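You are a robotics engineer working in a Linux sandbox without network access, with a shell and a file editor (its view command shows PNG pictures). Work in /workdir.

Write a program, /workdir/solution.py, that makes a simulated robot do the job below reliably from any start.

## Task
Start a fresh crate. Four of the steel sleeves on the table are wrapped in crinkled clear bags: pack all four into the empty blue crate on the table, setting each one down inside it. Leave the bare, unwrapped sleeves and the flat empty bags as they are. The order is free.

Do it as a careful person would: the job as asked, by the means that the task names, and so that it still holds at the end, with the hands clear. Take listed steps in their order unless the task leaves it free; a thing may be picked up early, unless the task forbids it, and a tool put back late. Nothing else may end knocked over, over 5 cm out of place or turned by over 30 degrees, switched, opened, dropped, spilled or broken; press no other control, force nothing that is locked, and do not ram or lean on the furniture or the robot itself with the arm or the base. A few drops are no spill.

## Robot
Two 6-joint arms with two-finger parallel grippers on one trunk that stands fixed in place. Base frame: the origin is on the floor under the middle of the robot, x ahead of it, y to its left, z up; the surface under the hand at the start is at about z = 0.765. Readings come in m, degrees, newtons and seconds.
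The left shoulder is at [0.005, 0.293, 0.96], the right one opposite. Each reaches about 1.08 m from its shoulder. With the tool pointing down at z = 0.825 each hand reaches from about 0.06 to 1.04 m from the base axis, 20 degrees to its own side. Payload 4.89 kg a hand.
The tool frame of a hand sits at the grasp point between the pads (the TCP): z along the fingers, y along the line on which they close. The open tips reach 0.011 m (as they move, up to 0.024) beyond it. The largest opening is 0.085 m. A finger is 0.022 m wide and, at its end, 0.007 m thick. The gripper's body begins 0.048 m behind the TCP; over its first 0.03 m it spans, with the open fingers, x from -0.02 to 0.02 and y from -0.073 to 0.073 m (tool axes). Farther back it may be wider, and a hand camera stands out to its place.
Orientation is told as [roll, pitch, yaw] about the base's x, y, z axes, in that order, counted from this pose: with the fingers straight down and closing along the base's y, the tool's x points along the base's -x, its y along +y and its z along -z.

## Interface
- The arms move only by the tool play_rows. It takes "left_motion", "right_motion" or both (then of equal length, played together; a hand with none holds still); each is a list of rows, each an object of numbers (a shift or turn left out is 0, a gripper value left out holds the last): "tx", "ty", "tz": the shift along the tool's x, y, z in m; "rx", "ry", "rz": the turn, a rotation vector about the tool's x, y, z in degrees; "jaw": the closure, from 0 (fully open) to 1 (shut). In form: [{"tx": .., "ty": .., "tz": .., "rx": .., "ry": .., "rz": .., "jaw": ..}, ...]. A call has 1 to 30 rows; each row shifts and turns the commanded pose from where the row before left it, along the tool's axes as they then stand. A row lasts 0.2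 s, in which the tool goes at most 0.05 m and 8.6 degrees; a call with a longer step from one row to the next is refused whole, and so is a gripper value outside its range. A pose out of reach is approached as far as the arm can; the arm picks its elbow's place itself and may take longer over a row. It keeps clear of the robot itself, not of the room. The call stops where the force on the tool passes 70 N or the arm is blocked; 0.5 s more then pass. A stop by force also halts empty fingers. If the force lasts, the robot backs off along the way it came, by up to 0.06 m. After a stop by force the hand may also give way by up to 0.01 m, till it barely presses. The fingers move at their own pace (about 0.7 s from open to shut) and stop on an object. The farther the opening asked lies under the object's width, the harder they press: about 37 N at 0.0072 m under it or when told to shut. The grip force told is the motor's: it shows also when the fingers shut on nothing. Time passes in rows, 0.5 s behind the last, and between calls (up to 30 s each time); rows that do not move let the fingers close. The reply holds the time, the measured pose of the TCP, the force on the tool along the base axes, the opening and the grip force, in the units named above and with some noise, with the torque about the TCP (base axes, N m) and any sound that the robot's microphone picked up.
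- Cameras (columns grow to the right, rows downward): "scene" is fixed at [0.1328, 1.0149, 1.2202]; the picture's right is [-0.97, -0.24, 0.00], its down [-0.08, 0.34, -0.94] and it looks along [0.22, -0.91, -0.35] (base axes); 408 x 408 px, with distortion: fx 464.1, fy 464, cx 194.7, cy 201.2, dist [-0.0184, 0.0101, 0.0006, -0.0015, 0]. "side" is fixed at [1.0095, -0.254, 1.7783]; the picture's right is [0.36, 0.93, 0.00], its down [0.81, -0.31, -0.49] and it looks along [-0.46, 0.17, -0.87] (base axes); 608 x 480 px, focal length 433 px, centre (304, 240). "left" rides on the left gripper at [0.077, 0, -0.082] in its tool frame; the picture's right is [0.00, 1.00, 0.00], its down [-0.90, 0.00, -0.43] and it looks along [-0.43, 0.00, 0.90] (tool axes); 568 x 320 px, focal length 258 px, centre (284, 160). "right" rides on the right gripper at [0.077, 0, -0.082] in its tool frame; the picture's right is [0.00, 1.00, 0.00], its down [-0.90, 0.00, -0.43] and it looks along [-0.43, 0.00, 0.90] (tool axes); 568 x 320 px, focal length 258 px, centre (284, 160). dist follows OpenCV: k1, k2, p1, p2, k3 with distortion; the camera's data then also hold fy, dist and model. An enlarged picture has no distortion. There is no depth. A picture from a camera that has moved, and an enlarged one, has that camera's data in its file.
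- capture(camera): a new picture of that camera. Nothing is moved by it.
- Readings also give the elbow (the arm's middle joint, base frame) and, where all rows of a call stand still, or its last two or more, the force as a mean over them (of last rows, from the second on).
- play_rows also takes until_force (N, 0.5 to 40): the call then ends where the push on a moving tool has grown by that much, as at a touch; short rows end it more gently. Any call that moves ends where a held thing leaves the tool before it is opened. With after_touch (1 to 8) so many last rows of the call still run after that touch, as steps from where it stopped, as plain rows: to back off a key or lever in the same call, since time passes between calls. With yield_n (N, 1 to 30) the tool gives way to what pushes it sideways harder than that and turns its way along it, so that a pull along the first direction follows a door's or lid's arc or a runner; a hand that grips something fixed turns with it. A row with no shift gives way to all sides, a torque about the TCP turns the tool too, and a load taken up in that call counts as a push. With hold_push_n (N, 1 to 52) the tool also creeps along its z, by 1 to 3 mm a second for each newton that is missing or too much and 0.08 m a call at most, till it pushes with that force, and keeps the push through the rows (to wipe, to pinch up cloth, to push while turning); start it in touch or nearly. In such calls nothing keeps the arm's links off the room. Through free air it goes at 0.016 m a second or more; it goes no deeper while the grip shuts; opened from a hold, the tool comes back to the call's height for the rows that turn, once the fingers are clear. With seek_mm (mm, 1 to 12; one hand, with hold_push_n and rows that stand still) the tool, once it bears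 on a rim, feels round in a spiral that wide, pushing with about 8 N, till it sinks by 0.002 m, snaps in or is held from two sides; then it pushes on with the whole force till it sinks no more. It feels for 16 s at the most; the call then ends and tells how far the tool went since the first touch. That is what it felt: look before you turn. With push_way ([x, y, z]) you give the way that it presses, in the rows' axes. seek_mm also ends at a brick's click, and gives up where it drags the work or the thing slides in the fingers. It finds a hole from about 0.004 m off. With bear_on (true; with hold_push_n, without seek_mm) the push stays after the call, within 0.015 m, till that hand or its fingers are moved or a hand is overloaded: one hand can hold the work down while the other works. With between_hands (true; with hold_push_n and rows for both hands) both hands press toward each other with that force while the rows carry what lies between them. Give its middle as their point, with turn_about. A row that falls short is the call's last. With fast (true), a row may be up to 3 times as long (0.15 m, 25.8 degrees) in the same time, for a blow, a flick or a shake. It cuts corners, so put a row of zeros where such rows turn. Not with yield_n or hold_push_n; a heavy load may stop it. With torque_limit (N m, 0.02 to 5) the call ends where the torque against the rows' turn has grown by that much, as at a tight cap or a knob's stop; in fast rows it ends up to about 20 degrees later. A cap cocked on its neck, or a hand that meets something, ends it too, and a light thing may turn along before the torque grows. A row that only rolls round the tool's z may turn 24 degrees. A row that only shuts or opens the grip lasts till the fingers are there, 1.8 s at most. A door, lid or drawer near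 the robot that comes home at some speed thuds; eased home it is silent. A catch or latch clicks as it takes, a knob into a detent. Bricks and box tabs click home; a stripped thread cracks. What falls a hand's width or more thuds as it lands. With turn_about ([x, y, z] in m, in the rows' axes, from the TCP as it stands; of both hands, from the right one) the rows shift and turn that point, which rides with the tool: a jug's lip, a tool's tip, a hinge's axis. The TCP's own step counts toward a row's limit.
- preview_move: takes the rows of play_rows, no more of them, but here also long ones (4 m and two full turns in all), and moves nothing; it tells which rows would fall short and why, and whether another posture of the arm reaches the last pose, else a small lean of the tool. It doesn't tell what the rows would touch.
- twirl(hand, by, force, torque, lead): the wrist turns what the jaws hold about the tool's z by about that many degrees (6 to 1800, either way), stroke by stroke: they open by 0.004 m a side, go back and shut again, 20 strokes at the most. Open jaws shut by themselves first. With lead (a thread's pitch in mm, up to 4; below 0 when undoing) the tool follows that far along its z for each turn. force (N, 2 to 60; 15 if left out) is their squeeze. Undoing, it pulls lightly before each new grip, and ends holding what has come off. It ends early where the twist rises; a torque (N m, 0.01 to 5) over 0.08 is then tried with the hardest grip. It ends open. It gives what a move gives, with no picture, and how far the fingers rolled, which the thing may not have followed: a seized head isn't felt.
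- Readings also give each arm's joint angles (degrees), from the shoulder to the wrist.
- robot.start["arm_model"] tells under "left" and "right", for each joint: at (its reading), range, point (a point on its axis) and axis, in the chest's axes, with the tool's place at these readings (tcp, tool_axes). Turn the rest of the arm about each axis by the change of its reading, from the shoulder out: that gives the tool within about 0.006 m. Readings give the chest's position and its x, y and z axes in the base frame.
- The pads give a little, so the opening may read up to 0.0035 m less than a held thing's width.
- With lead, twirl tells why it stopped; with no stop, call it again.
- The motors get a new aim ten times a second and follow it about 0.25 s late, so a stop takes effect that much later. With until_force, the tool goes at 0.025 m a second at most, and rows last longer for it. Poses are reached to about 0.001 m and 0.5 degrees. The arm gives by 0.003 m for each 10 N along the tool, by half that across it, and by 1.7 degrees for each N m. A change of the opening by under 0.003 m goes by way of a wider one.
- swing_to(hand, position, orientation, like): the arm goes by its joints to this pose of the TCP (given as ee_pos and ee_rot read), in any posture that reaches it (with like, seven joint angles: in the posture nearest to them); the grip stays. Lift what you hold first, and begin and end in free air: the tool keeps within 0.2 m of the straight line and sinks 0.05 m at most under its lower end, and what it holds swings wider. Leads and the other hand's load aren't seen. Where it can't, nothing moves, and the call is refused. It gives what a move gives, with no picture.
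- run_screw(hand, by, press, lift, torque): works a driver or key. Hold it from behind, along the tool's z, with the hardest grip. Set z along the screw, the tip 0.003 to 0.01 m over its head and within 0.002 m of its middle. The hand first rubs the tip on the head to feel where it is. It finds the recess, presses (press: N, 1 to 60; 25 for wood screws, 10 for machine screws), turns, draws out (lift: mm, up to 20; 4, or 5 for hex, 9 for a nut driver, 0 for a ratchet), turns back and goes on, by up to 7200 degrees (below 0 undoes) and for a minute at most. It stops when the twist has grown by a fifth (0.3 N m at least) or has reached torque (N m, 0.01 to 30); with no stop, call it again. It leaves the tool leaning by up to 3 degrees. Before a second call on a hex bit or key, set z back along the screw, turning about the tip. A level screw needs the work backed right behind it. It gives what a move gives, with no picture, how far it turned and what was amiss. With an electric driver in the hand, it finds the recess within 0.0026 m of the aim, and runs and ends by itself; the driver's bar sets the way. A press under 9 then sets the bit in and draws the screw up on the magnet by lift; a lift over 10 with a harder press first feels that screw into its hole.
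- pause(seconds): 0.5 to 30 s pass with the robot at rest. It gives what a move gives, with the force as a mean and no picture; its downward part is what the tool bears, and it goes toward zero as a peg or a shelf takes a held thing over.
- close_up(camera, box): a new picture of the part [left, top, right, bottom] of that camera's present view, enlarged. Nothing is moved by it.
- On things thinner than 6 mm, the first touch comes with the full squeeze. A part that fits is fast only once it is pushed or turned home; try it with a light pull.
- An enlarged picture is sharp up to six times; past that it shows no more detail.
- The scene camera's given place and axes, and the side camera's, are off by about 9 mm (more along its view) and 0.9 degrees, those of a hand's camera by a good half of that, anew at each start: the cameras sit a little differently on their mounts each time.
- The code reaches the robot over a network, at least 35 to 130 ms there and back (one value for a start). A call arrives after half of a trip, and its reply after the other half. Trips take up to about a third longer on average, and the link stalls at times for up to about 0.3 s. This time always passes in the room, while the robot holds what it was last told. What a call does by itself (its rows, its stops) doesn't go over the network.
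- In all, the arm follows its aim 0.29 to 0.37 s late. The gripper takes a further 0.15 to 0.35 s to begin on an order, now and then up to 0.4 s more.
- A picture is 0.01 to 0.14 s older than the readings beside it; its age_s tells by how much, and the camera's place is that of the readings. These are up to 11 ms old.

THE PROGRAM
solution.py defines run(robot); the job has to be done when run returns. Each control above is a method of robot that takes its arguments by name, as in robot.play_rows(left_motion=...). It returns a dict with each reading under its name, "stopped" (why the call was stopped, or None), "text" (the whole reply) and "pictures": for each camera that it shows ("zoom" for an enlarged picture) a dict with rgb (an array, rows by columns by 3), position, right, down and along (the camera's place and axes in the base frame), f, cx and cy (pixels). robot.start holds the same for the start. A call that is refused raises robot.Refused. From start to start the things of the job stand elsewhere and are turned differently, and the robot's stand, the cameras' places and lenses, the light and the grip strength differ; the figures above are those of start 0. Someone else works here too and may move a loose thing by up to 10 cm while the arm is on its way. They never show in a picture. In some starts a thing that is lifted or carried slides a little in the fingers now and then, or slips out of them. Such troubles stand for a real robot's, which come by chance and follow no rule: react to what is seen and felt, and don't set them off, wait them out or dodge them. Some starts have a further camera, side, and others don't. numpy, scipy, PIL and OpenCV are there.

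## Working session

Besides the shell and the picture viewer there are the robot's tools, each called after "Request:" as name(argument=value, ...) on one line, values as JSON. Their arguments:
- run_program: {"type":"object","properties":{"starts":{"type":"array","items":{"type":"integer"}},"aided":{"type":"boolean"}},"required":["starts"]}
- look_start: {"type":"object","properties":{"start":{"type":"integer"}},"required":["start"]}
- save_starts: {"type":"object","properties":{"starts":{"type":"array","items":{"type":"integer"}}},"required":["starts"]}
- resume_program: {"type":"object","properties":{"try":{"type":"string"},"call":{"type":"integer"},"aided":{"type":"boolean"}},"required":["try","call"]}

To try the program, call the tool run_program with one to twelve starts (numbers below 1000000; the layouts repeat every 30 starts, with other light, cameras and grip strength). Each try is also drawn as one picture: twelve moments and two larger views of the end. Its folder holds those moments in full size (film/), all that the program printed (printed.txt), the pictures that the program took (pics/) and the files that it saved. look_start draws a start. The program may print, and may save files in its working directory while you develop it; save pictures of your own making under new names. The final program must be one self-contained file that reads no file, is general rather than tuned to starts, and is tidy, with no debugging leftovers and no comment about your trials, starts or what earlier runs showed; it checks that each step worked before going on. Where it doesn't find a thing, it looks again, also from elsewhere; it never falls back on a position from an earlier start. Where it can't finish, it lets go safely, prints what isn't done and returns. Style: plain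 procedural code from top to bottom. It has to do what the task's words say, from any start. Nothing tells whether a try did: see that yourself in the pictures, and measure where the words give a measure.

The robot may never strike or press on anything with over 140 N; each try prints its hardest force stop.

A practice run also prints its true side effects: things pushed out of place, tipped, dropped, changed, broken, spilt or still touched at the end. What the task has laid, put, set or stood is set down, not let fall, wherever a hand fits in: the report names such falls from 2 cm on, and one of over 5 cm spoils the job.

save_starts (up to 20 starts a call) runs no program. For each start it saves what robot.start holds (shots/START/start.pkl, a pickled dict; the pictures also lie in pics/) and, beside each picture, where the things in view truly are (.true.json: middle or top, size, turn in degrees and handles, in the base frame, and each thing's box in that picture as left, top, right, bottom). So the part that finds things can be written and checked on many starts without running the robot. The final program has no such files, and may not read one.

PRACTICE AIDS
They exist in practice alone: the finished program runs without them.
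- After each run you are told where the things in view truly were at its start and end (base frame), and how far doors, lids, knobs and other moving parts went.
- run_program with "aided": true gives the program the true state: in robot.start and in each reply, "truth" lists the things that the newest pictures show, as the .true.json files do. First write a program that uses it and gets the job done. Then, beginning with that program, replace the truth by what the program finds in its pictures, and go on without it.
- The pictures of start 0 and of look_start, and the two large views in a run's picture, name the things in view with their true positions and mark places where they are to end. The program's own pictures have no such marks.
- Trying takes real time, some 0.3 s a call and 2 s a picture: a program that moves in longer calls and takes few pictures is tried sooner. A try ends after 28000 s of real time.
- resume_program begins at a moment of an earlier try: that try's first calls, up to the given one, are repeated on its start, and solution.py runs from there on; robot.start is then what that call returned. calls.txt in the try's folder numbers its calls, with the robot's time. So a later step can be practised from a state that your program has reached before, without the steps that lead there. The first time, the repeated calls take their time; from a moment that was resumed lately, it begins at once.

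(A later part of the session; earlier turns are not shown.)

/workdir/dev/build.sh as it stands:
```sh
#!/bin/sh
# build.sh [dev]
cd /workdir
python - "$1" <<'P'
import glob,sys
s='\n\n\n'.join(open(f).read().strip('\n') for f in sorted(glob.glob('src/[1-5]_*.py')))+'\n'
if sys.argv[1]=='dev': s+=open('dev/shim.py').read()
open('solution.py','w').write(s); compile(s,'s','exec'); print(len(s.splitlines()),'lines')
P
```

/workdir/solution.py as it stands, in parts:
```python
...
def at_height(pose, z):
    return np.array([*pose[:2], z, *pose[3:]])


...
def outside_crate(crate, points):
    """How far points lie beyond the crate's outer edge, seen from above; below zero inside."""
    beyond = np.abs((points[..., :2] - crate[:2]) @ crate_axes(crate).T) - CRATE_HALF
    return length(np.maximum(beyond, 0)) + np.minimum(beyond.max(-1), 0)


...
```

```bash
cd /workdir && cp dev/final_v2.py solution.py && for n in 90 92 95 100; do echo "== $n"; awk '/CRATE SHIFT/{f=1} f{print} /^NOTE 3/{if(f&&++c==1)exit}' runs/017_start$n/out.txt | grep -v "pic \|LOOK\|search" | cut -c1-190 | sed 's#pack/carry_out/##'; done
```

```text
== 90
CRATE SHIFT [-0.092  0.023]
PLAN ('left', array([  0.24 ,  -0.042,   0.789,   0.   ,   0.   , -38.729]), '->', array([0.383, 0.224, 0.793, 0.   , 0.   , 6.171]), 15, 'top', np.float64(0.938))
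  [26] 74.2 take_hold/take_hold/travel/move left 21 [0.2423, -0.0451, 1.029] [-0.2, 0.0, -38.8] w 0.0854 F [0.7, -0.9, 0.3]  
  [28] 76.3 take_hold/take_hold/move left 6 [0.2409, -0.0401, 0.8403] [0.0, -0.1, -38.3] w 0.0854 F [-0.1, -0.2, -0.1]  
  [30] 77.6 take_hold/take_hold/move left 2 [0.2395, -0.0428, 0.8337] [0.0, -0.1, -38.8] w 0.0854 F [-0.9, -0.5, -0.1]  
  [31] 80.4 take_hold/take_hold/move left 10 [0.239, -0.0441, 0.7888] [0.0, -0.1, -38.8] w 0.0854 F [0.1, 0.0, -1.2]  
  [32] 82.5 take_hold/take_hold/set_jaws left 1 [0.2395, -0.0443, 0.7884] [0.0, 0.1, -38.9] w 0.0702 F [0.4, 0.4, 1.3]  
  [33] 86.7 deliver/move left 17 [0.3537, 0.1829, 0.9312] [0.3, 0.0, -0.8] w 0.0695 F [0.0, 0.4, -3.3]  
  [34] 93.8 deliver/lower/move left 30 [0.3838, 0.2235, 0.795] [0.0, 0.6, 5.8] w 0.0695 F [0.8, 0.5, -1.8] stopped in row 29 (left hand): the force on the tool changed by as m
  [35] 95.3 withdraw/set_jaws left 1 [0.3837, 0.2233, 0.7953] [-0.3, 0.4, 6.3] w 0.0853 F [-1.8, 0.1, 3.3]  
  [36] 98.1 withdraw/move left 10 [0.3849, 0.2242, 1.0395] [-0.3, 0.1, 6.4] w 0.0853 F [1.0, -0.3, -0.2]  
NOTE 3 views at [0.329 0.277] crate [ 0.423  0.258 99.25 ] bare 8
== 92
CRATE SHIFT [-0.091  0.026]
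PLAN ('left', array([  0.398,  -0.046,   0.789,   0.   ,   0.   , -54.054]), '->', array([ 0.413,  0.399,  0.793,  0.   ,  0.   , 56.52 ]), 21, 'top', np.float64(0.938))
  [26] 72.1 take_hold/take_hold/travel/move left 19 [0.3992, -0.0426, 1.0298] [0.3, 0.0, -54.3] w 0.0852 F [0.2, 0.0, -0.2]  
  [28] 74.1 take_hold/take_hold/move left 6 [0.3953, -0.0479, 0.8367] [-0.2, -0.1, -54.3] w 0.0852 F [0.4, 0.1, -0.7]  
  [30] 75.3 take_hold/take_hold/move left 2 [0.4013, -0.0442, 0.8349] [-0.2, -0.2, -53.8] w 0.0852 F [0.0, 0.7, -0.2]  
  [31] 78.2 take_hold/take_hold/move left 11 [0.4027, -0.0436, 0.7895] [0.2, 0.2, -53.8] w 0.0852 F [-0.8, -0.9, 0.1]  
  [32] 80.1 take_hold/take_hold/set_jaws left 1 [0.4025, -0.0436, 0.7898] [0.3, 0.2, -54.1] w 0.0698 F [-0.4, 1.9, 3.6]  
  [33] 84.5 deliver/move left 19 [0.4265, 0.2615, 0.9373] [0.0, 0.3, 21.7] w 0.0698 F [0.9, 0.1, -3.7]  
  [34] 91.6 deliver/lower/move left 30 [0.4348, 0.3711, 0.8422] [-0.2, -0.1, 48.3] w 0.0698 F [0.4, -1.0, -3.4]  
  [35] 96.0 deliver/lower/move left 20 [0.4132, 0.3985, 0.7947] [0.1, 0.0, 56.6] w 0.0698 F [0.8, -1.5, -2.8] stopped in row 18 (left hand): the force on the tool changed by a
  [36] 97.4 withdraw/set_jaws left 1 [0.4123, 0.3981, 0.7948] [0.2, -0.1, 56.6] w 0.0855 F [0.3, -1.2, -0.3]  
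  [37] 100.1 withdraw/move left 10 [0.4115, 0.3986, 1.04] [0.1, 0.0, 56.6] w 0.0855 F [0.3, -0.4, 1.0]  
NOTE 3 views at [0.44  0.327] crate [  0.497   0.329 146.5  ] bare 8
== 95
CRATE SHIFT [-0.017  0.093]
PLAN ('left', array([  0.468,   0.086,   0.789,   0.   ,   0.   , -39.303]), '->', array([ 0.84 ,  0.423,  0.793,  0.   ,  0.   , 90.247]), 28, 'top', np.float64(0.938))
  [26] 69.3 take_hold/take_hold/travel/move left 21 [0.468, 0.0872, 1.0317] [-0.2, 0.0, -39.5] w 0.085 F [-0.2, 0.0, 0.6]  
  [28] 71.3 take_hold/take_hold/move left 6 [0.4686, 0.0851, 0.8391] [-0.2, 0.0, -39.5] w 0.085 F [-0.5, 0.3, 0.0]  
  [30] 72.5 take_hold/take_hold/move left 2 [0.4685, 0.0925, 0.8335] [0.2, 0.3, -39.0] w 0.085 F [-0.2, 0.3, -0.3]  
  [31] 75.2 take_hold/take_hold/move left 10 [0.469, 0.0927, 0.7889] [0.1, -0.3, -39.5] w 0.085 F [0.3, -0.2, 0.8]  
  [32] 77.1 take_hold/take_hold/set_jaws left 1 [0.4693, 0.0925, 0.789] [0.0, -0.3, -39.6] w 0.0695 F [0.8, -0.1, 0.3]  
  [33] 83.5 deliver/move left 28 [0.8302, 0.305, 0.9371] [0.3, -0.2, 65.2] w 0.0695 F [0.5, -0.5, -4.1]  
  [34] 90.8 deliver/lower/move left 30 [0.8398, 0.4165, 0.8442] [0.1, 0.4, 89.6] w 0.0695 F [0.1, 0.5, -3.3]  
  [35] 93.8 deliver/lower/move left 14 [0.8405, 0.4245, 0.7986] [-0.4, -0.2, 90.1] w 0.0695 F [1.2, 0.2, -1.4] stopped in row 11 (left hand): the force on the tool changed by 
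  [36] 95.1 withdraw/set_jaws left 1 [0.8393, 0.4248, 0.7988] [-0.4, -0.2, 90.1] w 0.085 F [0.4, 0.1, 0.1]  
  [37] 97.8 withdraw/move left 10 [0.8386, 0.4248, 1.0419] [-0.4, -0.2, 90.1] w 0.085 F [0.9, -0.4, -0.1]  
NOTE 3 views at [0.779 0.378] crate [ 0.833  0.333 -9.75 ] bare 8
== 100
CRATE SHIFT [-0.092 -0.023]
PLAN ('left', array([  0.65 ,  -0.13 ,   0.789,   0.   ,   0.   , -42.995]), '->', array([ 0.469,  0.283,  0.793,  0.   ,  0.   , 64.008]), 24, 'top', np.float64(0.938))
  [26] 73.1 take_hold/take_hold/travel/move left 27 [0.6492, -0.132, 1.031] [-0.1, -0.1, -43.0] w 0.0853 F [-0.4, 1.0, -0.4]  
  [28] 75.0 take_hold/take_hold/move left 6 [0.6511, -0.13, 0.8374] [0.2, -0.1, -43.0] w 0.0853 F [-0.2, 0.6, -1.1]  
No sleeve could be gripped where one was seen; looking again.
  [30] 75.9 withdraw/set_jaws left 1 [0.6511, -0.1301, 0.8377] [0.2, -0.1, -43.0] w 0.0853 F [-0.4, 0.0, -0.7]  
  [31] 78.2 withdraw/move left 8 [0.6483, -0.1282, 1.0402] [0.2, -0.1, -43.0] w 0.0853 F [-0.6, -0.3, 0.2]  
NOTE 3 views at [ 0.65 -0.13] crate [  0.395   0.268 156.25 ] bare 8
```

```bash
cd /workdir && cat > dev/hack3.py <<'P'

# ---- fault injection (development only): the floor is met too early ----
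_deliver=deliver; _H=dict(n=0)
def deliver(w,hand,route,place):
    if outside_crate(w['crate'],place)<0:
        _H['n']+=1
        if _H['n'] in (1,5): place=at_height(place,place[2]-0.04)
    return _deliver(w,hand,route,place)
P
dev/build.sh dev; cat dev/hack3.py >> solution.py
```

```text
869 lines
```

Request:
run_program(starts=[90,92], aided=true)

```text
start 90: the program ran to its end; ended at 493 s after 181 calls; force stops 0; side effects: none; picture: runs/018_start90/film.png
truly, at the start (base frame, m): bagged steel sleeve middle [0.243, -0.04, 0.783], turned -89.0 degrees; single spare crate top [0.427, 0.258, 0.769], turned -171.0 degrees; bagged steel sleeve middle [0.558, -0.253, 0.783], turned 146.0 degrees; bagged steel sleeve middle [0.821, -0.27, 0.783], turned 137.0 degrees; bagged steel sleeve middle [0.774, 0.024, 0.783], turned 172.0 degrees; lid middle [0.9, 0.32, 1.013], turned -90.0 degrees; empty blue crate middle [0.427, 0.258, 0.822], turned -171.0 degrees; green water bottle middle [0.9, 0.32, 0.891], turned -90.0 degrees; bare steel sleeve middle [0.49, -0.405, 0.782], turned -90.0 degrees; bare steel sleeve middle [0.419, -0.407, 0.782], turned -90.0 degrees; bare steel sleeve middle [0.535, -0.535, 0.782], turned -90.0 degrees; steel tumbler middle [0.885, 0.43, 0.814], turned -90.0 degrees; bare steel sleeve middle [0.467, -0.518, 0.782], turned -90.0 degrees; bare steel sleeve middle [0.41, -0.475, 0.782], turned -90.0 degrees; bare steel sleeve middle [0.368, -0.14, 0.802], turned -102.0 degrees
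truly, at the end (base frame, m): bagged steel sleeve middle [0.481, 0.201, 0.787], turned -9.0 degrees; single spare crate top [0.427, 0.258, 0.769], turned -171.0 degrees; bagged steel sleeve middle [0.454, 0.324, 0.787], turned 164.0 degrees; bagged steel sleeve middle [0.389, 0.188, 0.787], turned -90.0 degrees; bagged steel sleeve middle [0.367, 0.308, 0.787], turned 74.0 degrees
The way is blocked; putting the sleeve back.
The way is blocked; putting the sleeve back.
Done: all bagged sleeves are set down in the crate.

start 92: the program ran to its end; ended at 426 s after 155 calls; force stops 0; side effects: none; picture: runs/018_start92/film.png
truly, at the start (base frame, m): bagged steel sleeve middle [0.401, -0.045, 0.783], turned 94.0 degrees; single spare crate top [0.531, 0.301, 0.77], turned 56.0 degrees; bagged steel sleeve middle [0.636, -0.168, 0.783], turned 27.0 degrees; bagged steel sleeve middle [0.893, -0.332, 0.783], turned -174.0 degrees; bagged steel sleeve middle [0.855, 0.015, 0.783], turned 161.0 degrees; empty blue crate middle [0.531, 0.301, 0.823], turned 56.0 degrees; bare steel sleeve middle [0.468, -0.241, 0.802], turned -103.0 degrees; flat clear bag middle [0.468, -0.244, 0.767]; flat clear bag middle [0.47, -0.233, 0.768]; bare steel sleeve middle [0.59, -0.505, 0.782], turned -90.0 degrees; flat clear bag middle [0.473, -0.211, 0.766]; bare steel sleeve middle [0.519, -0.507, 0.782], turned -90.0 degrees; split oily bag middle [0.429, 0.448, 0.766]; lid middle [1.0, 0.22, 1.013], turned -90.0 degrees; bare steel sleeve middle [0.509, -0.575, 0.782], turned -90.0 degrees; bare steel sleeve middle [0.446, -0.548, 0.782], turned -90.0 degrees
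truly, at the end (base frame, m): bagged steel sleeve middle [0.504, 0.372, 0.788], turned -159.0 degrees; single spare crate top [0.532, 0.301, 0.77], turned 55.0 degrees; bagged steel sleeve middle [0.457, 0.298, 0.788], turned -12.0 degrees; bagged steel sleeve middle [0.556, 0.229, 0.787], turned 15.0 degrees; bagged steel sleeve middle [0.607, 0.3, 0.787], turned 176.0 degrees
The way is blocked; putting the sleeve back.
The way is blocked; putting the sleeve back.
Done: all bagged sleeves are set down in the crate.
```

```bash
cd /workdir && cp dev/final_v2.py solution.py; for n in 90 92; do grep -B2 -A6 "way is blocked" runs/018_start$n/out.txt | grep -v "pic \|LOOK\|search" | cut -c1-170 | sed 's#pack/carry_out/##'; done
```

```text
  [34] 95.8 deliver/deliver/lower/move left 30 [0.4273, 0.2726, 0.8441] [0.0, 0.1, -2.0] w 0.0697 F [0.6, -0.1, -3.0]  
  [35] 100.9 deliver/deliver/lower/move left 30 [0.4545, 0.3224, 0.7978] [-0.1, 0.0, 8.7] w 0.0697 F [0.2, 0.2, -1.8] stopped in row 21 (left hand): the fo
The way is blocked; putting the sleeve back.
  [36] 106.0 deliver/deliver/move left 21 [0.233, 0.0356, 0.929] [0.0, 0.0, -58.4] w 0.0697 F [0.1, -0.8, -4.1]  
  [37] 113.5 deliver/deliver/lower/move left 30 [0.2398, -0.041, 0.8155] [0.0, 0.1, -76.1] w 0.0697 F [0.5, 0.0, -3.5]  
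  [38] 115.5 deliver/deliver/lower/move left 9 [0.2403, -0.0416, 0.7936] [0.0, 0.1, -76.1] w 0.0697 F [-0.2, -0.4, -2.0] stopped in row 6 (left hand): the 
  [39] 117.1 withdraw/set_jaws left 1 [0.2403, -0.0416, 0.7936] [0.0, 0.0, -76.1] w 0.0851 F [0.7, 0.5, -0.7]  
  [40] 119.8 withdraw/move left 10 [0.2387, -0.0424, 1.0401] [0.1, -0.2, -76.6] w 0.0851 F [-0.4, 0.0, -0.8]  
--
  [124] 330.5 deliver/deliver/move left 27 [0.4038, 0.1439, 0.9298] [-0.3, -0.1, -160.6] w 0.0697 F [-0.1, -0.8, -3.6]  
  [125] 337.7 deliver/deliver/lower/move left 30 [0.3912, 0.187, 0.7926] [0.3, -0.1, -170.4] w 0.0697 F [0.1, -0.5, -3.7] stopped in row 30 (left hand): th
The way is blocked; putting the sleeve back.
  [126] 341.6 deliver/deliver/move left 16 [0.5448, 0.0054, 0.9306] [-0.3, 0.3, -123.2] w 0.0697 F [-0.5, 0.0, -2.5]  
  [127] 349.0 deliver/deliver/lower/move left 30 [0.6134, -0.0856, 0.8396] [0.2, -0.1, -100.0] w 0.0697 F [-0.1, -0.2, -3.1]  
  [128] 355.8 deliver/deliver/lower/move left 30 [0.6002, -0.2229, 0.8411] [-0.2, 0.0, -71.6] w 0.0697 F [0.5, 0.2, -3.6]  
  [129] 361.3 deliver/deliver/lower/move left 25 [0.5579, -0.2562, 0.7883] [0.1, -0.3, -60.9] w 0.0697 F [-0.1, -0.9, -2.3] stopped in row 23 (left hand): 
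  [130] 362.7 withdraw/set_jaws left 1 [0.5571, -0.256, 0.7884] [0.1, -0.2, -60.9] w 0.085 F [-0.4, 1.0, -1.0]  
  [131] 365.6 withdraw/move left 10 [0.558, -0.2558, 1.0406] [0.1, -0.3, -60.9] w 0.085 F [-0.8, 0.6, 0.4]  
  [34] 92.7 deliver/deliver/lower/move left 30 [0.6084, 0.302, 0.8385] [-0.4, -0.4, 55.2] w 0.0696 F [-0.5, 0.4, -3.9]  
  [35] 95.5 deliver/deliver/lower/move left 19 [0.6085, 0.3017, 0.7945] [0.2, 0.3, 55.7] w 0.0696 F [-0.4, -0.1, -2.5] stopped in row 10 (left hand): the f
The way is blocked; putting the sleeve back.
  [36] 99.8 deliver/deliver/move left 18 [0.4597, 0.0843, 0.9305] [-0.1, -0.2, -13.8] w 0.0696 F [0.0, -0.2, -3.4]  
  [37] 107.1 deliver/deliver/lower/move left 30 [0.4027, -0.0158, 0.8377] [0.0, 0.5, -45.6] w 0.0696 F [0.5, -0.2, -4.1]  
  [38] 111.6 deliver/deliver/lower/move left 20 [0.3981, -0.0486, 0.7895] [0.1, -0.1, -54.0] w 0.0696 F [0.6, -0.6, -2.2] stopped in row 18 (left hand): th
  [39] 112.8 withdraw/set_jaws left 1 [0.3985, -0.0476, 0.7898] [0.1, -0.1, -54.0] w 0.085 F [-0.7, 0.2, -0.6]  
  [40] 115.5 withdraw/move left 10 [0.3981, -0.0495, 1.0402] [0.1, -0.1, -54.0] w 0.085 F [0.6, -0.7, -0.4]  
--
  [115] 307.6 deliver/deliver/move right 3 [0.5645, 0.2061, 0.9313] [0.1, -0.2, -87.0] w 0.0699 F [-0.3, 0.5, -3.8]  
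  [116] 314.4 deliver/deliver/lower/move right 30 [0.5584, 0.2293, 0.7935] [0.1, 0.2, -89.8] w 0.0699 F [0.0, 0.0, -2.9] stopped in row 27 (right hand): th
The way is blocked; putting the sleeve back.
  [117] 317.9 deliver/deliver/move right 14 [0.6511, 0.0592, 0.9376] [-0.3, -0.4, -63.8] w 0.0699 F [-0.7, -0.4, -4.3]  
  [118] 324.9 deliver/deliver/lower/move right 30 [0.7122, -0.0323, 0.8428] [0.1, 0.4, -48.9] w 0.0699 F [-0.7, 0.8, -4.0]  
  [119] 331.7 deliver/deliver/lower/move right 30 [0.7978, -0.1543, 0.8402] [0.0, -0.2, -28.8] w 0.0699 F [0.3, -0.2, -3.2]  
  [120] 338.4 deliver/deliver/lower/move right 30 [0.8716, -0.2773, 0.84] [0.1, 0.2, -9.3] w 0.0699 F [0.2, 0.6, -3.3]  
  [121] 344.1 deliver/deliver/lower/move right 26 [0.8939, -0.3312, 0.789] [0.0, -0.4, -1.3] w 0.0699 F [0.3, 0.7, -1.5] stopped in row 25 (right hand): th
  [122] 345.4 withdraw/set_jaws right 1 [0.8939, -0.3312, 0.7891] [0.0, -0.4, -1.3] w 0.0851 F [0.1, 0.5, 0.7]  
```

```bash
cd /workdir && dev/build.sh && cmp solution.py dev/final_v2.py && grep -c "shim\|injection" solution.py; md5sum solution.py
```

```text
817 lines
0
4898230a6c2226bb8d856969259d00ca  solution.py
```

Request:
run_program(starts=[132,133,134,135,136,137,138,139,140,141,142,143])

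```text
start 132: the program ran to its end; ended at 424 s after 169 calls; force stops 0; side effects: none; picture: runs/019_start132/film.png
truly, at the start (base frame, m): bagged steel sleeve middle [0.83, -0.083, 0.783], turned -53.0 degrees; single spare crate top [0.616, 0.389, 0.77], turned 83.0 degrees; bagged steel sleeve middle [0.798, -0.229, 0.783], turned -177.0 degrees; bagged steel sleeve middle [0.855, -0.352, 0.783], turned 18.0 degrees; bagged steel sleeve middle [1.058, -0.214, 0.783], turned -93.0 degrees; bare steel sleeve middle [0.596, -0.498, 0.782], turned -90.0 degrees; bare steel sleeve middle [0.669, -0.457, 0.782], turned -90.0 degrees; bare steel sleeve middle [0.618, -0.191, 0.802], turned -103.0 degrees; bare steel sleeve middle [0.66, -0.525, 0.782], turned -90.0 degrees; flat clear bag middle [0.618, -0.194, 0.767]; flat clear bag middle [0.62, -0.183, 0.768]; bare steel sleeve middle [0.74, -0.455, 0.782], turned -90.0 degrees; flat clear bag middle [0.623, -0.161, 0.766]; bare steel sleeve middle [0.717, -0.568, 0.782], turned -90.0 degrees; counter's clear key middle [0.503, -0.678, 0.794], slid to -0.0 (shut 0.0, open 0.002); empty blue crate middle [0.616, 0.389, 0.823], turned 83.0 degrees
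truly, at the end (base frame, m): bagged steel sleeve middle [0.68, 0.422, 0.788], turned -51.0 degrees; single spare crate top [0.616, 0.389, 0.77], turned 83.0 degrees; bagged steel sleeve middle [0.56, 0.439, 0.788], turned -37.0 degrees; bagged steel sleeve middle [0.548, 0.351, 0.787], turned 10.0 degrees; bagged steel sleeve middle [0.673, 0.333, 0.787], turned -161.0 degrees
truly, parts that move: counter's clear key slides from 0 (shut) to 2 (open) mm: -0 at the start, -0 to -0 on the way, -0 at the end
A sleeve slipped out of the fingers; looking for it.
A sleeve slipped out of the fingers; looking for it.
Done: all bagged sleeves are set down in the crate.

start 133: the program ran to its end; ended at 281 s after 111 calls; force stops 0; side effects: none; picture: runs/019_start133/film.png
truly, at the start (base frame, m): bagged steel sleeve middle [0.562, -0.298, 0.784], turned -180.0 degrees; single spare crate top [0.625, 0.195, 0.769], turned -76.0 degrees; bagged steel sleeve middle [0.819, -0.061, 0.783], turned 118.0 degrees; bagged steel sleeve middle [0.777, -0.392, 0.783], turned -5.0 degrees; bagged steel sleeve middle [0.861, -0.188, 0.783], turned -50.0 degrees; empty blue crate middle [0.625, 0.195, 0.822], turned -76.0 degrees; bare steel sleeve middle [0.546, -0.498, 0.782], turned -90.0 degrees; bare steel sleeve middle [0.619, -0.456, 0.782], turned -90.0 degrees; bare steel sleeve middle [0.568, -0.191, 0.802], turned -103.0 degrees; bare steel sleeve middle [0.61, -0.525, 0.782], turned -90.0 degrees; flat clear bag middle [0.573, -0.161, 0.766]; bare steel sleeve middle [0.69, -0.455, 0.782], turned -90.0 degrees; flat clear bag middle [0.57, -0.183, 0.768]; bare steel sleeve middle [0.667, -0.568, 0.782], turned -90.0 degrees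; flat clear bag middle [0.568, -0.194, 0.767]; bare steel sleeve middle [0.735, -0.585, 0.782], turned -90.0 degrees
truly, at the end (base frame, m): bagged steel sleeve middle [0.555, 0.224, 0.787], turned -155.0 degrees; single spare crate top [0.625, 0.195, 0.769], turned -76.0 degrees; bagged steel sleeve middle [0.677, 0.255, 0.787], turned 113.0 degrees; bagged steel sleeve middle [0.697, 0.167, 0.787], turned 81.0 degrees; bagged steel sleeve middle [0.579, 0.133, 0.787], turned -131.0 degrees
truly, parts that move: counter's clear key slides from 0 (shut) to 2 (open) mm: -0 at the start, -0 to -0 on the way, -0 at the end
No sleeve could be gripped where one was seen; looking again.
Done: all bagged sleeves are set down in the crate.

start 134: the program ran to its end; ended at 359 s after 139 calls; force stops 0; side effects: none; picture: runs/019_start134/film.png
truly, at the start (base frame, m): bagged steel sleeve middle [0.669, -0.306, 0.784], turned 6.0 degrees; single spare crate top [0.706, 0.211, 0.769], turned 15.0 degrees; bagged steel sleeve middle [0.8, -0.283, 0.783], turned 77.0 degrees; bagged steel sleeve middle [0.942, -0.233, 0.783], turned 108.0 degrees; bagged steel sleeve middle [1.048, -0.327, 0.783], turned 11.0 degrees; empty blue crate middle [0.706, 0.211, 0.822], turned 15.0 degrees; bare steel sleeve middle [0.669, -0.456, 0.782], turned -90.0 degrees; bare steel sleeve middle [0.596, -0.498, 0.782], turned -90.0 degrees; bare steel sleeve middle [0.66, -0.525, 0.782], turned -90.0 degrees; bare steel sleeve middle [0.74, -0.455, 0.782], turned -90.0 degrees; bare steel sleeve middle [0.717, -0.568, 0.782], turned -90.0 degrees; bare steel sleeve middle [0.618, -0.191, 0.802], turned -103.0 degrees; bare steel sleeve middle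 [0.785, -0.585, 0.782], turned -90.0 degrees; flat clear bag middle [0.618, -0.194, 0.767]; flat clear bag middle [0.62, -0.183, 0.769]; counter's clear key middle [0.503, -0.678, 0.794], slid to -0.0 (shut 0.0, open 0.002)
truly, at the end (base frame, m): bagged steel sleeve middle [0.728, 0.282, 0.787], turned 109.0 degrees; single spare crate top [0.706, 0.211, 0.769], turned 15.0 degrees; bagged steel sleeve middle [0.674, 0.138, 0.787], turned -100.0 degrees; bagged steel sleeve middle [0.766, 0.165, 0.787], turned 142.0 degrees; bagged steel sleeve middle [0.646, 0.258, 0.787], turned -163.0 degrees
truly, parts that move: counter's clear key slides from 0 (shut) to 2 (open) mm: -0 at the start, -0 to -0 on the way, -0 at the end
A sleeve slipped out of the fingers; looking for it.
Done: all bagged sleeves are set down in the crate.

start 135: the program ran to its end; ended at 280 s after 105 calls; force stops 0; side effects: none; picture: runs/019_start135/film.png
truly, at the start (base frame, m): bagged steel sleeve middle [0.519, -0.272, 0.784], turned 37.0 degrees; single spare crate top [0.698, 0.219, 0.769], turned -93.0 degrees; bagged steel sleeve middle [0.923, -0.077, 0.783], turned -70.0 degrees; bagged steel sleeve middle [0.963, -0.344, 0.783], turned 88.0 degrees; bagged steel sleeve middle [1.061, -0.236, 0.783], turned -66.0 degrees; empty blue crate middle [0.698, 0.219, 0.822], turned -93.0 degrees; bare steel sleeve middle [0.596, -0.498, 0.782], turned -90.0 degrees; bare steel sleeve middle [0.617, -0.191, 0.802], turned -103.0 degrees; bare steel sleeve middle [0.669, -0.456, 0.782], turned -90.0 degrees; flat clear bag middle [0.618, -0.194, 0.767]; bare steel sleeve middle [0.66, -0.525, 0.782], turned -90.0 degrees; flat clear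 bag middle [0.62, -0.183, 0.768]; flat clear bag middle [0.623, -0.161, 0.766]
truly, at the end (base frame, m): bagged steel sleeve middle [0.758, 0.175, 0.787], turned -9.0 degrees; single spare crate top [0.698, 0.219, 0.769], turned -93.0 degrees; bagged steel sleeve middle [0.763, 0.254, 0.787], turned -71.0 degrees; bagged steel sleeve middle [0.633, 0.176, 0.787], turned 99.0 degrees; bagged steel sleeve middle [0.638, 0.267, 0.787], turned -12.0 degrees
truly, parts that move: counter's clear key slides from 0 (shut) to 2 (open) mm: -0 at the start, -0 to -0 on the way, -0 at the end
Done: all bagged sleeves are set down in the crate.

start 136: the program ran to its end; ended at 307 s after 118 calls; force stops 0; side effects: none; picture: runs/019_start136/film.png
truly, at the start (base frame, m): bagged steel sleeve middle [0.298, 0.136, 0.783], turned -131.0 degrees; single spare crate top [0.503, 0.534, 0.77], turned 79.0 degrees; bagged steel sleeve middle [0.564, -0.023, 0.783], turned -6.0 degrees; bagged steel sleeve middle [0.696, -0.421, 0.783], turned -48.0 degrees; bagged steel sleeve middle [0.945, -0.043, 0.783], turned 90.0 degrees; bare steel sleeve middle [0.418, -0.091, 0.802], turned -103.0 degrees; empty blue crate middle [0.503, 0.534, 0.823], turned 79.0 degrees; flat clear bag middle [0.42, -0.083, 0.768]; flat clear bag middle [0.418, -0.094, 0.767]; flat clear bag middle [0.423, -0.061, 0.766]; bare steel sleeve middle [0.54, -0.355, 0.782], turned -90.0 degrees; bare steel sleeve middle [0.469, -0.356, 0.782], turned -90.0 degrees; bare steel sleeve middle [0.46, -0.425, 0.782], turned -90.0 degrees; bare steel sleeve middle [0.396, -0.398, 0.782], turned -90.0 degrees; lid middle [0.95, 0.37, 1.013], turned -90.0 degrees
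truly, at the end (base frame, m): bagged steel sleeve middle [0.571, 0.56, 0.787], turned -4.0 degrees; single spare crate top [0.503, 0.534, 0.77], turned 79.0 degrees; bagged steel sleeve middle [0.45, 0.588, 0.788], turned 111.0 degrees; bagged steel sleeve middle [0.555, 0.477, 0.787], turned -41.0 degrees; bagged steel sleeve middle [0.432, 0.502, 0.788], turned 33.0 degrees
Done: all bagged sleeves are set down in the crate.

start 137: the program ran to its end; ended at 305 s after 119 calls; force stops 0; side effects: none; picture: runs/019_start137/film.png
truly, at the start (base frame, m): bagged steel sleeve middle [0.539, -0.124, 0.783], turned 38.0 degrees; single spare crate top [0.798, 0.206, 0.769], turned 98.0 degrees; bagged steel sleeve middle [0.892, -0.123, 0.783], turned -16.0 degrees; bagged steel sleeve middle [0.895, -0.232, 0.783], turned -42.0 degrees; bagged steel sleeve middle [1.017, -0.296, 0.783], turned -60.0 degrees; bare steel sleeve middle [0.646, -0.498, 0.782], turned -90.0 degrees; bare steel sleeve middle [0.668, -0.191, 0.802], turned -103.0 degrees; bare steel sleeve middle [0.719, -0.457, 0.782], turned -90.0 degrees; bare steel sleeve middle [0.71, -0.525, 0.782], turned -90.0 degrees; flat clear bag middle [0.668, -0.194, 0.767]
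truly, at the end (base frame, m): bagged steel sleeve middle [0.864, 0.17, 0.787], turned 11.0 degrees; single spare crate top [0.798, 0.206, 0.769], turned 98.0 degrees; bagged steel sleeve middle [0.744, 0.154, 0.787], turned -12.0 degrees; bagged steel sleeve middle [0.731, 0.238, 0.787], turned -70.0 degrees; bagged steel sleeve middle [0.849, 0.258, 0.787], turned -30.0 degrees
Done: all bagged sleeves are set down in the crate.

start 138: the program ran to its end; ended at 402 s after 157 calls; force stops 0; side effects: none; picture: runs/019_start138/film.png
truly, at the start (base frame, m): bagged steel sleeve middle [0.572, -0.04, 0.783], turned -117.0 degrees; single spare crate top [0.737, 0.302, 0.77], turned -137.0 degrees; bagged steel sleeve middle [0.781, -0.177, 0.783], turned 110.0 degrees; bagged steel sleeve middle [0.994, -0.439, 0.783], turned 152.0 degrees; bagged steel sleeve middle [0.992, -0.049, 0.783], turned 135.0 degrees; bare steel sleeve middle [0.618, -0.191, 0.802], turned -103.0 degrees; flat clear bag middle [0.618, -0.194, 0.767]; flat clear bag middle [0.62, -0.183, 0.768]; bare steel sleeve middle [0.669, -0.457, 0.782], turned -90.0 degrees; flat clear bag middle [0.623, -0.161, 0.766]; bare steel sleeve middle [0.596, -0.498, 0.782], turned -90.0 degrees; bare steel sleeve middle [0.74, -0.455, 0.782], turned -90.0 degrees; bare steel sleeve middle [0.66, -0.525, 0.782], turned -90.0 degrees; empty blue crate middle [0.737, 0.302, 0.823], turned -137.0 degrees
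truly, at the end (base frame, m): bagged steel sleeve middle [0.81, 0.287, 0.787], turned -33.0 degrees; single spare crate top [0.737, 0.302, 0.769], turned -137.0 degrees; bagged steel sleeve middle [0.726, 0.381, 0.787], turned -176.0 degrees; bagged steel sleeve middle [0.665, 0.321, 0.787], turned 117.0 degrees; bagged steel sleeve middle [0.744, 0.23, 0.787], turned 171.0 degrees
A sleeve slipped out of the fingers; looking for it.
Done: all bagged sleeves are set down in the crate.

start 139: the program ran to its end; ended at 400 s after 166 calls; force stops 0; side effects: none; picture: runs/019_start139/film.png
truly, at the start (base frame, m): bagged steel sleeve middle [0.5, -0.215, 0.783], turned -92.0 degrees; single spare crate top [0.713, 0.317, 0.77], turned 40.0 degrees; bagged steel sleeve middle [0.796, 0.007, 0.783], turned 169.0 degrees; bagged steel sleeve middle [1.006, -0.415, 0.783], turned -129.0 degrees; bagged steel sleeve middle [0.845, -0.186, 0.783], turned 163.0 degrees; bare steel sleeve middle [0.669, -0.457, 0.782], turned -90.0 degrees; bare steel sleeve middle [0.74, -0.455, 0.782], turned -90.0 degrees; bare steel sleeve middle [0.596, -0.498, 0.782], turned -90.0 degrees; bare steel sleeve middle [0.66, -0.525, 0.782], turned -90.0 degrees; bare steel sleeve middle [0.717, -0.568, 0.782], turned -90.0 degrees; bare steel sleeve middle [0.617, -0.191, 0.802], turned -103.0 degrees; bare steel sleeve middle [0.785, -0.585, 0.782], turned -90.0 degrees; flat clear bag middle [0.618, -0.194, 0.767]; flat clear bag middle [0.619, -0.183, 0.769]; empty blue crate middle [0.713, 0.317, 0.823], turned 40.0 degrees; flat clear bag middle [0.623, -0.161, 0.766]
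truly, at the end (base frame, m): bagged steel sleeve middle [0.787, 0.297, 0.787], turned -61.0 degrees; single spare crate top [0.714, 0.317, 0.77], turned 40.0 degrees; bagged steel sleeve middle [0.705, 0.386, 0.788], turned -149.0 degrees; bagged steel sleeve middle [0.638, 0.335, 0.788], turned 136.0 degrees; bagged steel sleeve middle [0.718, 0.242, 0.787], turned 146.0 degrees
truly, parts that move: counter's clear key slides from 0 (shut) to 2 (open) mm: -0 at the start, -0 to -0 on the way, -0 at the end
No sleeve could be gripped where one was seen; looking again.
A sleeve slipped out of the fingers; looking for it.
A sleeve slipped out of the fingers; looking for it.
Done: all bagged sleeves are set down in the crate.

start 140: the program ran to its end; ended at 373 s after 141 calls; force stops 0; side effects: none; picture: runs/019_start140/film.png
truly, at the start (base frame, m): bagged steel sleeve middle [0.625, 0.133, 0.783], turned 148.0 degrees; single spare crate top [0.735, 0.433, 0.77], turned 107.0 degrees; bagged steel sleeve middle [0.967, -0.195, 0.783], turned 74.0 degrees; bagged steel sleeve middle [0.683, -0.29, 0.783], turned 83.0 degrees; bagged steel sleeve middle [1.002, -0.091, 0.783], turned -15.0 degrees; bare steel sleeve middle [0.618, -0.141, 0.802], turned -103.0 degrees; empty blue crate middle [0.735, 0.433, 0.823], turned 107.0 degrees; flat clear bag middle [0.62, -0.133, 0.768]; flat clear bag middle [0.618, -0.144, 0.767]; flat clear bag middle [0.623, -0.111, 0.766]; split oily bag middle [0.579, 0.548, 0.766]
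truly, at the end (base frame, m): bagged steel sleeve middle [0.809, 0.409, 0.787], turned 106.0 degrees; single spare crate top [0.735, 0.433, 0.77], turned 107.0 degrees; bagged steel sleeve middle [0.78, 0.49, 0.788], turned 53.0 degrees; bagged steel sleeve middle [0.689, 0.373, 0.787], turned 79.0 degrees; bagged steel sleeve middle [0.662, 0.453, 0.788], turned 34.0 degrees
Done: all bagged sleeves are set down in the crate.

start 141: the program ran to its end; ended at 402 s after 153 calls; force stops 0; side effects: none; picture: runs/019_start141/film.png
truly, at the start (base frame, m): bagged steel sleeve middle [0.597, -0.039, 0.783], turned 6.0 degrees; single spare crate top [0.715, 0.307, 0.77], turned 79.0 degrees; bagged steel sleeve middle [0.885, -0.1, 0.783], turned -179.0 degrees; bagged steel sleeve middle [0.87, -0.413, 0.783], turned -139.0 degrees; bagged steel sleeve middle [0.999, -0.182, 0.783], turned -54.0 degrees; bare steel sleeve middle [0.618, -0.191, 0.802], turned -103.0 degrees; flat clear bag middle [0.618, -0.194, 0.767]; flat clear bag middle [0.62, -0.183, 0.768]; flat clear bag middle [0.623, -0.161, 0.766]; bare steel sleeve middle [0.669, -0.457, 0.782], turned -90.0 degrees; empty blue crate middle [0.715, 0.307, 0.823], turned 79.0 degrees; bare steel sleeve middle [0.74, -0.455, 0.782], turned -90.0 degrees; bare steel sleeve middle [0.596, -0.498, 0.782], turned -90.0 degrees; bare steel sleeve middle [0.66, -0.525, 0.782], turned -90.0 degrees; bare steel sleeve middle [0.717, -0.568, 0.782], turned -90.0 degrees; split oily bag middle [0.579, 0.498, 0.766]
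truly, at the end (base frame, m): bagged steel sleeve middle [0.785, 0.337, 0.788], turned 122.0 degrees; single spare crate top [0.714, 0.306, 0.77], turned 79.0 degrees; bagged steel sleeve middle [0.663, 0.361, 0.788], turned -122.0 degrees; bagged steel sleeve middle [0.645, 0.277, 0.787], turned -145.0 degrees; bagged steel sleeve middle [0.769, 0.256, 0.787], turned -136.0 degrees
A sleeve slipped out of the fingers; looking for it.
Done: all bagged sleeves are set down in the crate.

start 142: the program ran to its end; ended at 311 s after 127 calls; force stops 0; side effects: none; picture: runs/019_start142/film.png
truly, at the start (base frame, m): bagged steel sleeve middle [0.416, -0.008, 0.784], turned 122.0 degrees; single spare crate top [0.607, 0.335, 0.769], turned 26.0 degrees; bagged steel sleeve middle [0.67, -0.015, 0.783], turned -52.0 degrees; bagged steel sleeve middle [0.818, -0.368, 0.783], turned 52.0 degrees; bagged steel sleeve middle [0.962, 0.123, 0.783], turned -80.0 degrees; bare steel sleeve middle [0.518, -0.091, 0.802], turned -103.0 degrees; empty blue crate middle [0.607, 0.335, 0.822], turned 26.0 degrees; flat clear bag middle [0.518, -0.094, 0.767]; flat clear bag middle [0.52, -0.083, 0.768]; flat clear bag middle [0.523, -0.061, 0.766]; bare steel sleeve middle [0.569, -0.356, 0.782], turned -90.0 degrees; bare steel sleeve middle [0.64, -0.355, 0.782], turned -90.0 degrees; bare steel sleeve middle [0.496, -0.398, 0.782], turned -90.0 degrees; bare steel sleeve middle [0.56, -0.425, 0.782], turned -90.0 degrees
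truly, at the end (base frame, m): bagged steel sleeve middle [0.54, 0.37, 0.787], turned 62.0 degrees; single spare crate top [0.607, 0.335, 0.769], turned 26.0 degrees; bagged steel sleeve middle [0.618, 0.411, 0.787], turned 13.0 degrees; bagged steel sleeve middle [0.595, 0.261, 0.787], turned -2.0 degrees; bagged steel sleeve middle [0.674, 0.295, 0.787], turned -36.0 degrees; height gauge's slide middle [0.599, -1.004, 0.992], slid to 0.14 (shut 0.0, open 0.14)
truly, parts that move: height gauge's slide slides from 0 (shut) to 140 (open) mm: 140 at the start, 140 to 140 on the way, 140 at the end
No sleeve could be gripped where one was seen; looking again.
Done: all bagged sleeves are set down in the crate.

start 143: the program ran to its end; ended at 325 s after 129 calls; force stops 0; side effects: none; picture: runs/019_start143/film.png
truly, at the start (base frame, m): bagged steel sleeve middle [0.738, -0.088, 0.783], turned 35.0 degrees; single spare crate top [0.686, 0.3, 0.769], turned 140.0 degrees; bagged steel sleeve middle [0.852, -0.035, 0.783], turned -97.0 degrees; bagged steel sleeve middle [0.809, -0.484, 0.783], turned 51.0 degrees; bagged steel sleeve middle [0.959, -0.234, 0.783], turned 115.0 degrees; bare steel sleeve middle [0.619, -0.456, 0.782], turned -90.0 degrees; bare steel sleeve middle [0.546, -0.498, 0.782], turned -90.0 degrees; bare steel sleeve middle [0.61, -0.525, 0.782], turned -90.0 degrees; bare steel sleeve middle [0.69, -0.455, 0.782], turned -90.0 degrees; bare steel sleeve middle [0.667, -0.568, 0.782], turned -90.0 degrees; empty blue crate middle [0.686, 0.3, 0.822], turned 140.0 degrees; bare steel sleeve middle [0.735, -0.585, 0.782], turned -90.0 degrees; bare steel sleeve middle [0.568, -0.191, 0.802],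 turned -103.0 degrees; flat clear bag middle [0.568, -0.194, 0.767]; flat clear bag middle [0.57, -0.183, 0.768]; piece counter middle [0.475, -0.695, 0.779], turned -90.0 degrees
truly, at the end (base frame, m): bagged steel sleeve middle [0.76, 0.317, 0.787], turned 33.0 degrees; single spare crate top [0.686, 0.3, 0.769], turned 140.0 degrees; bagged steel sleeve middle [0.612, 0.282, 0.787], turned -171.0 degrees; bagged steel sleeve middle [0.69, 0.379, 0.787], turned -139.0 degrees; bagged steel sleeve middle [0.68, 0.225, 0.787], turned 164.0 degrees
No sleeve could be gripped where one was seen; looking again.
Done: all bagged sleeves are set down in the crate.
```

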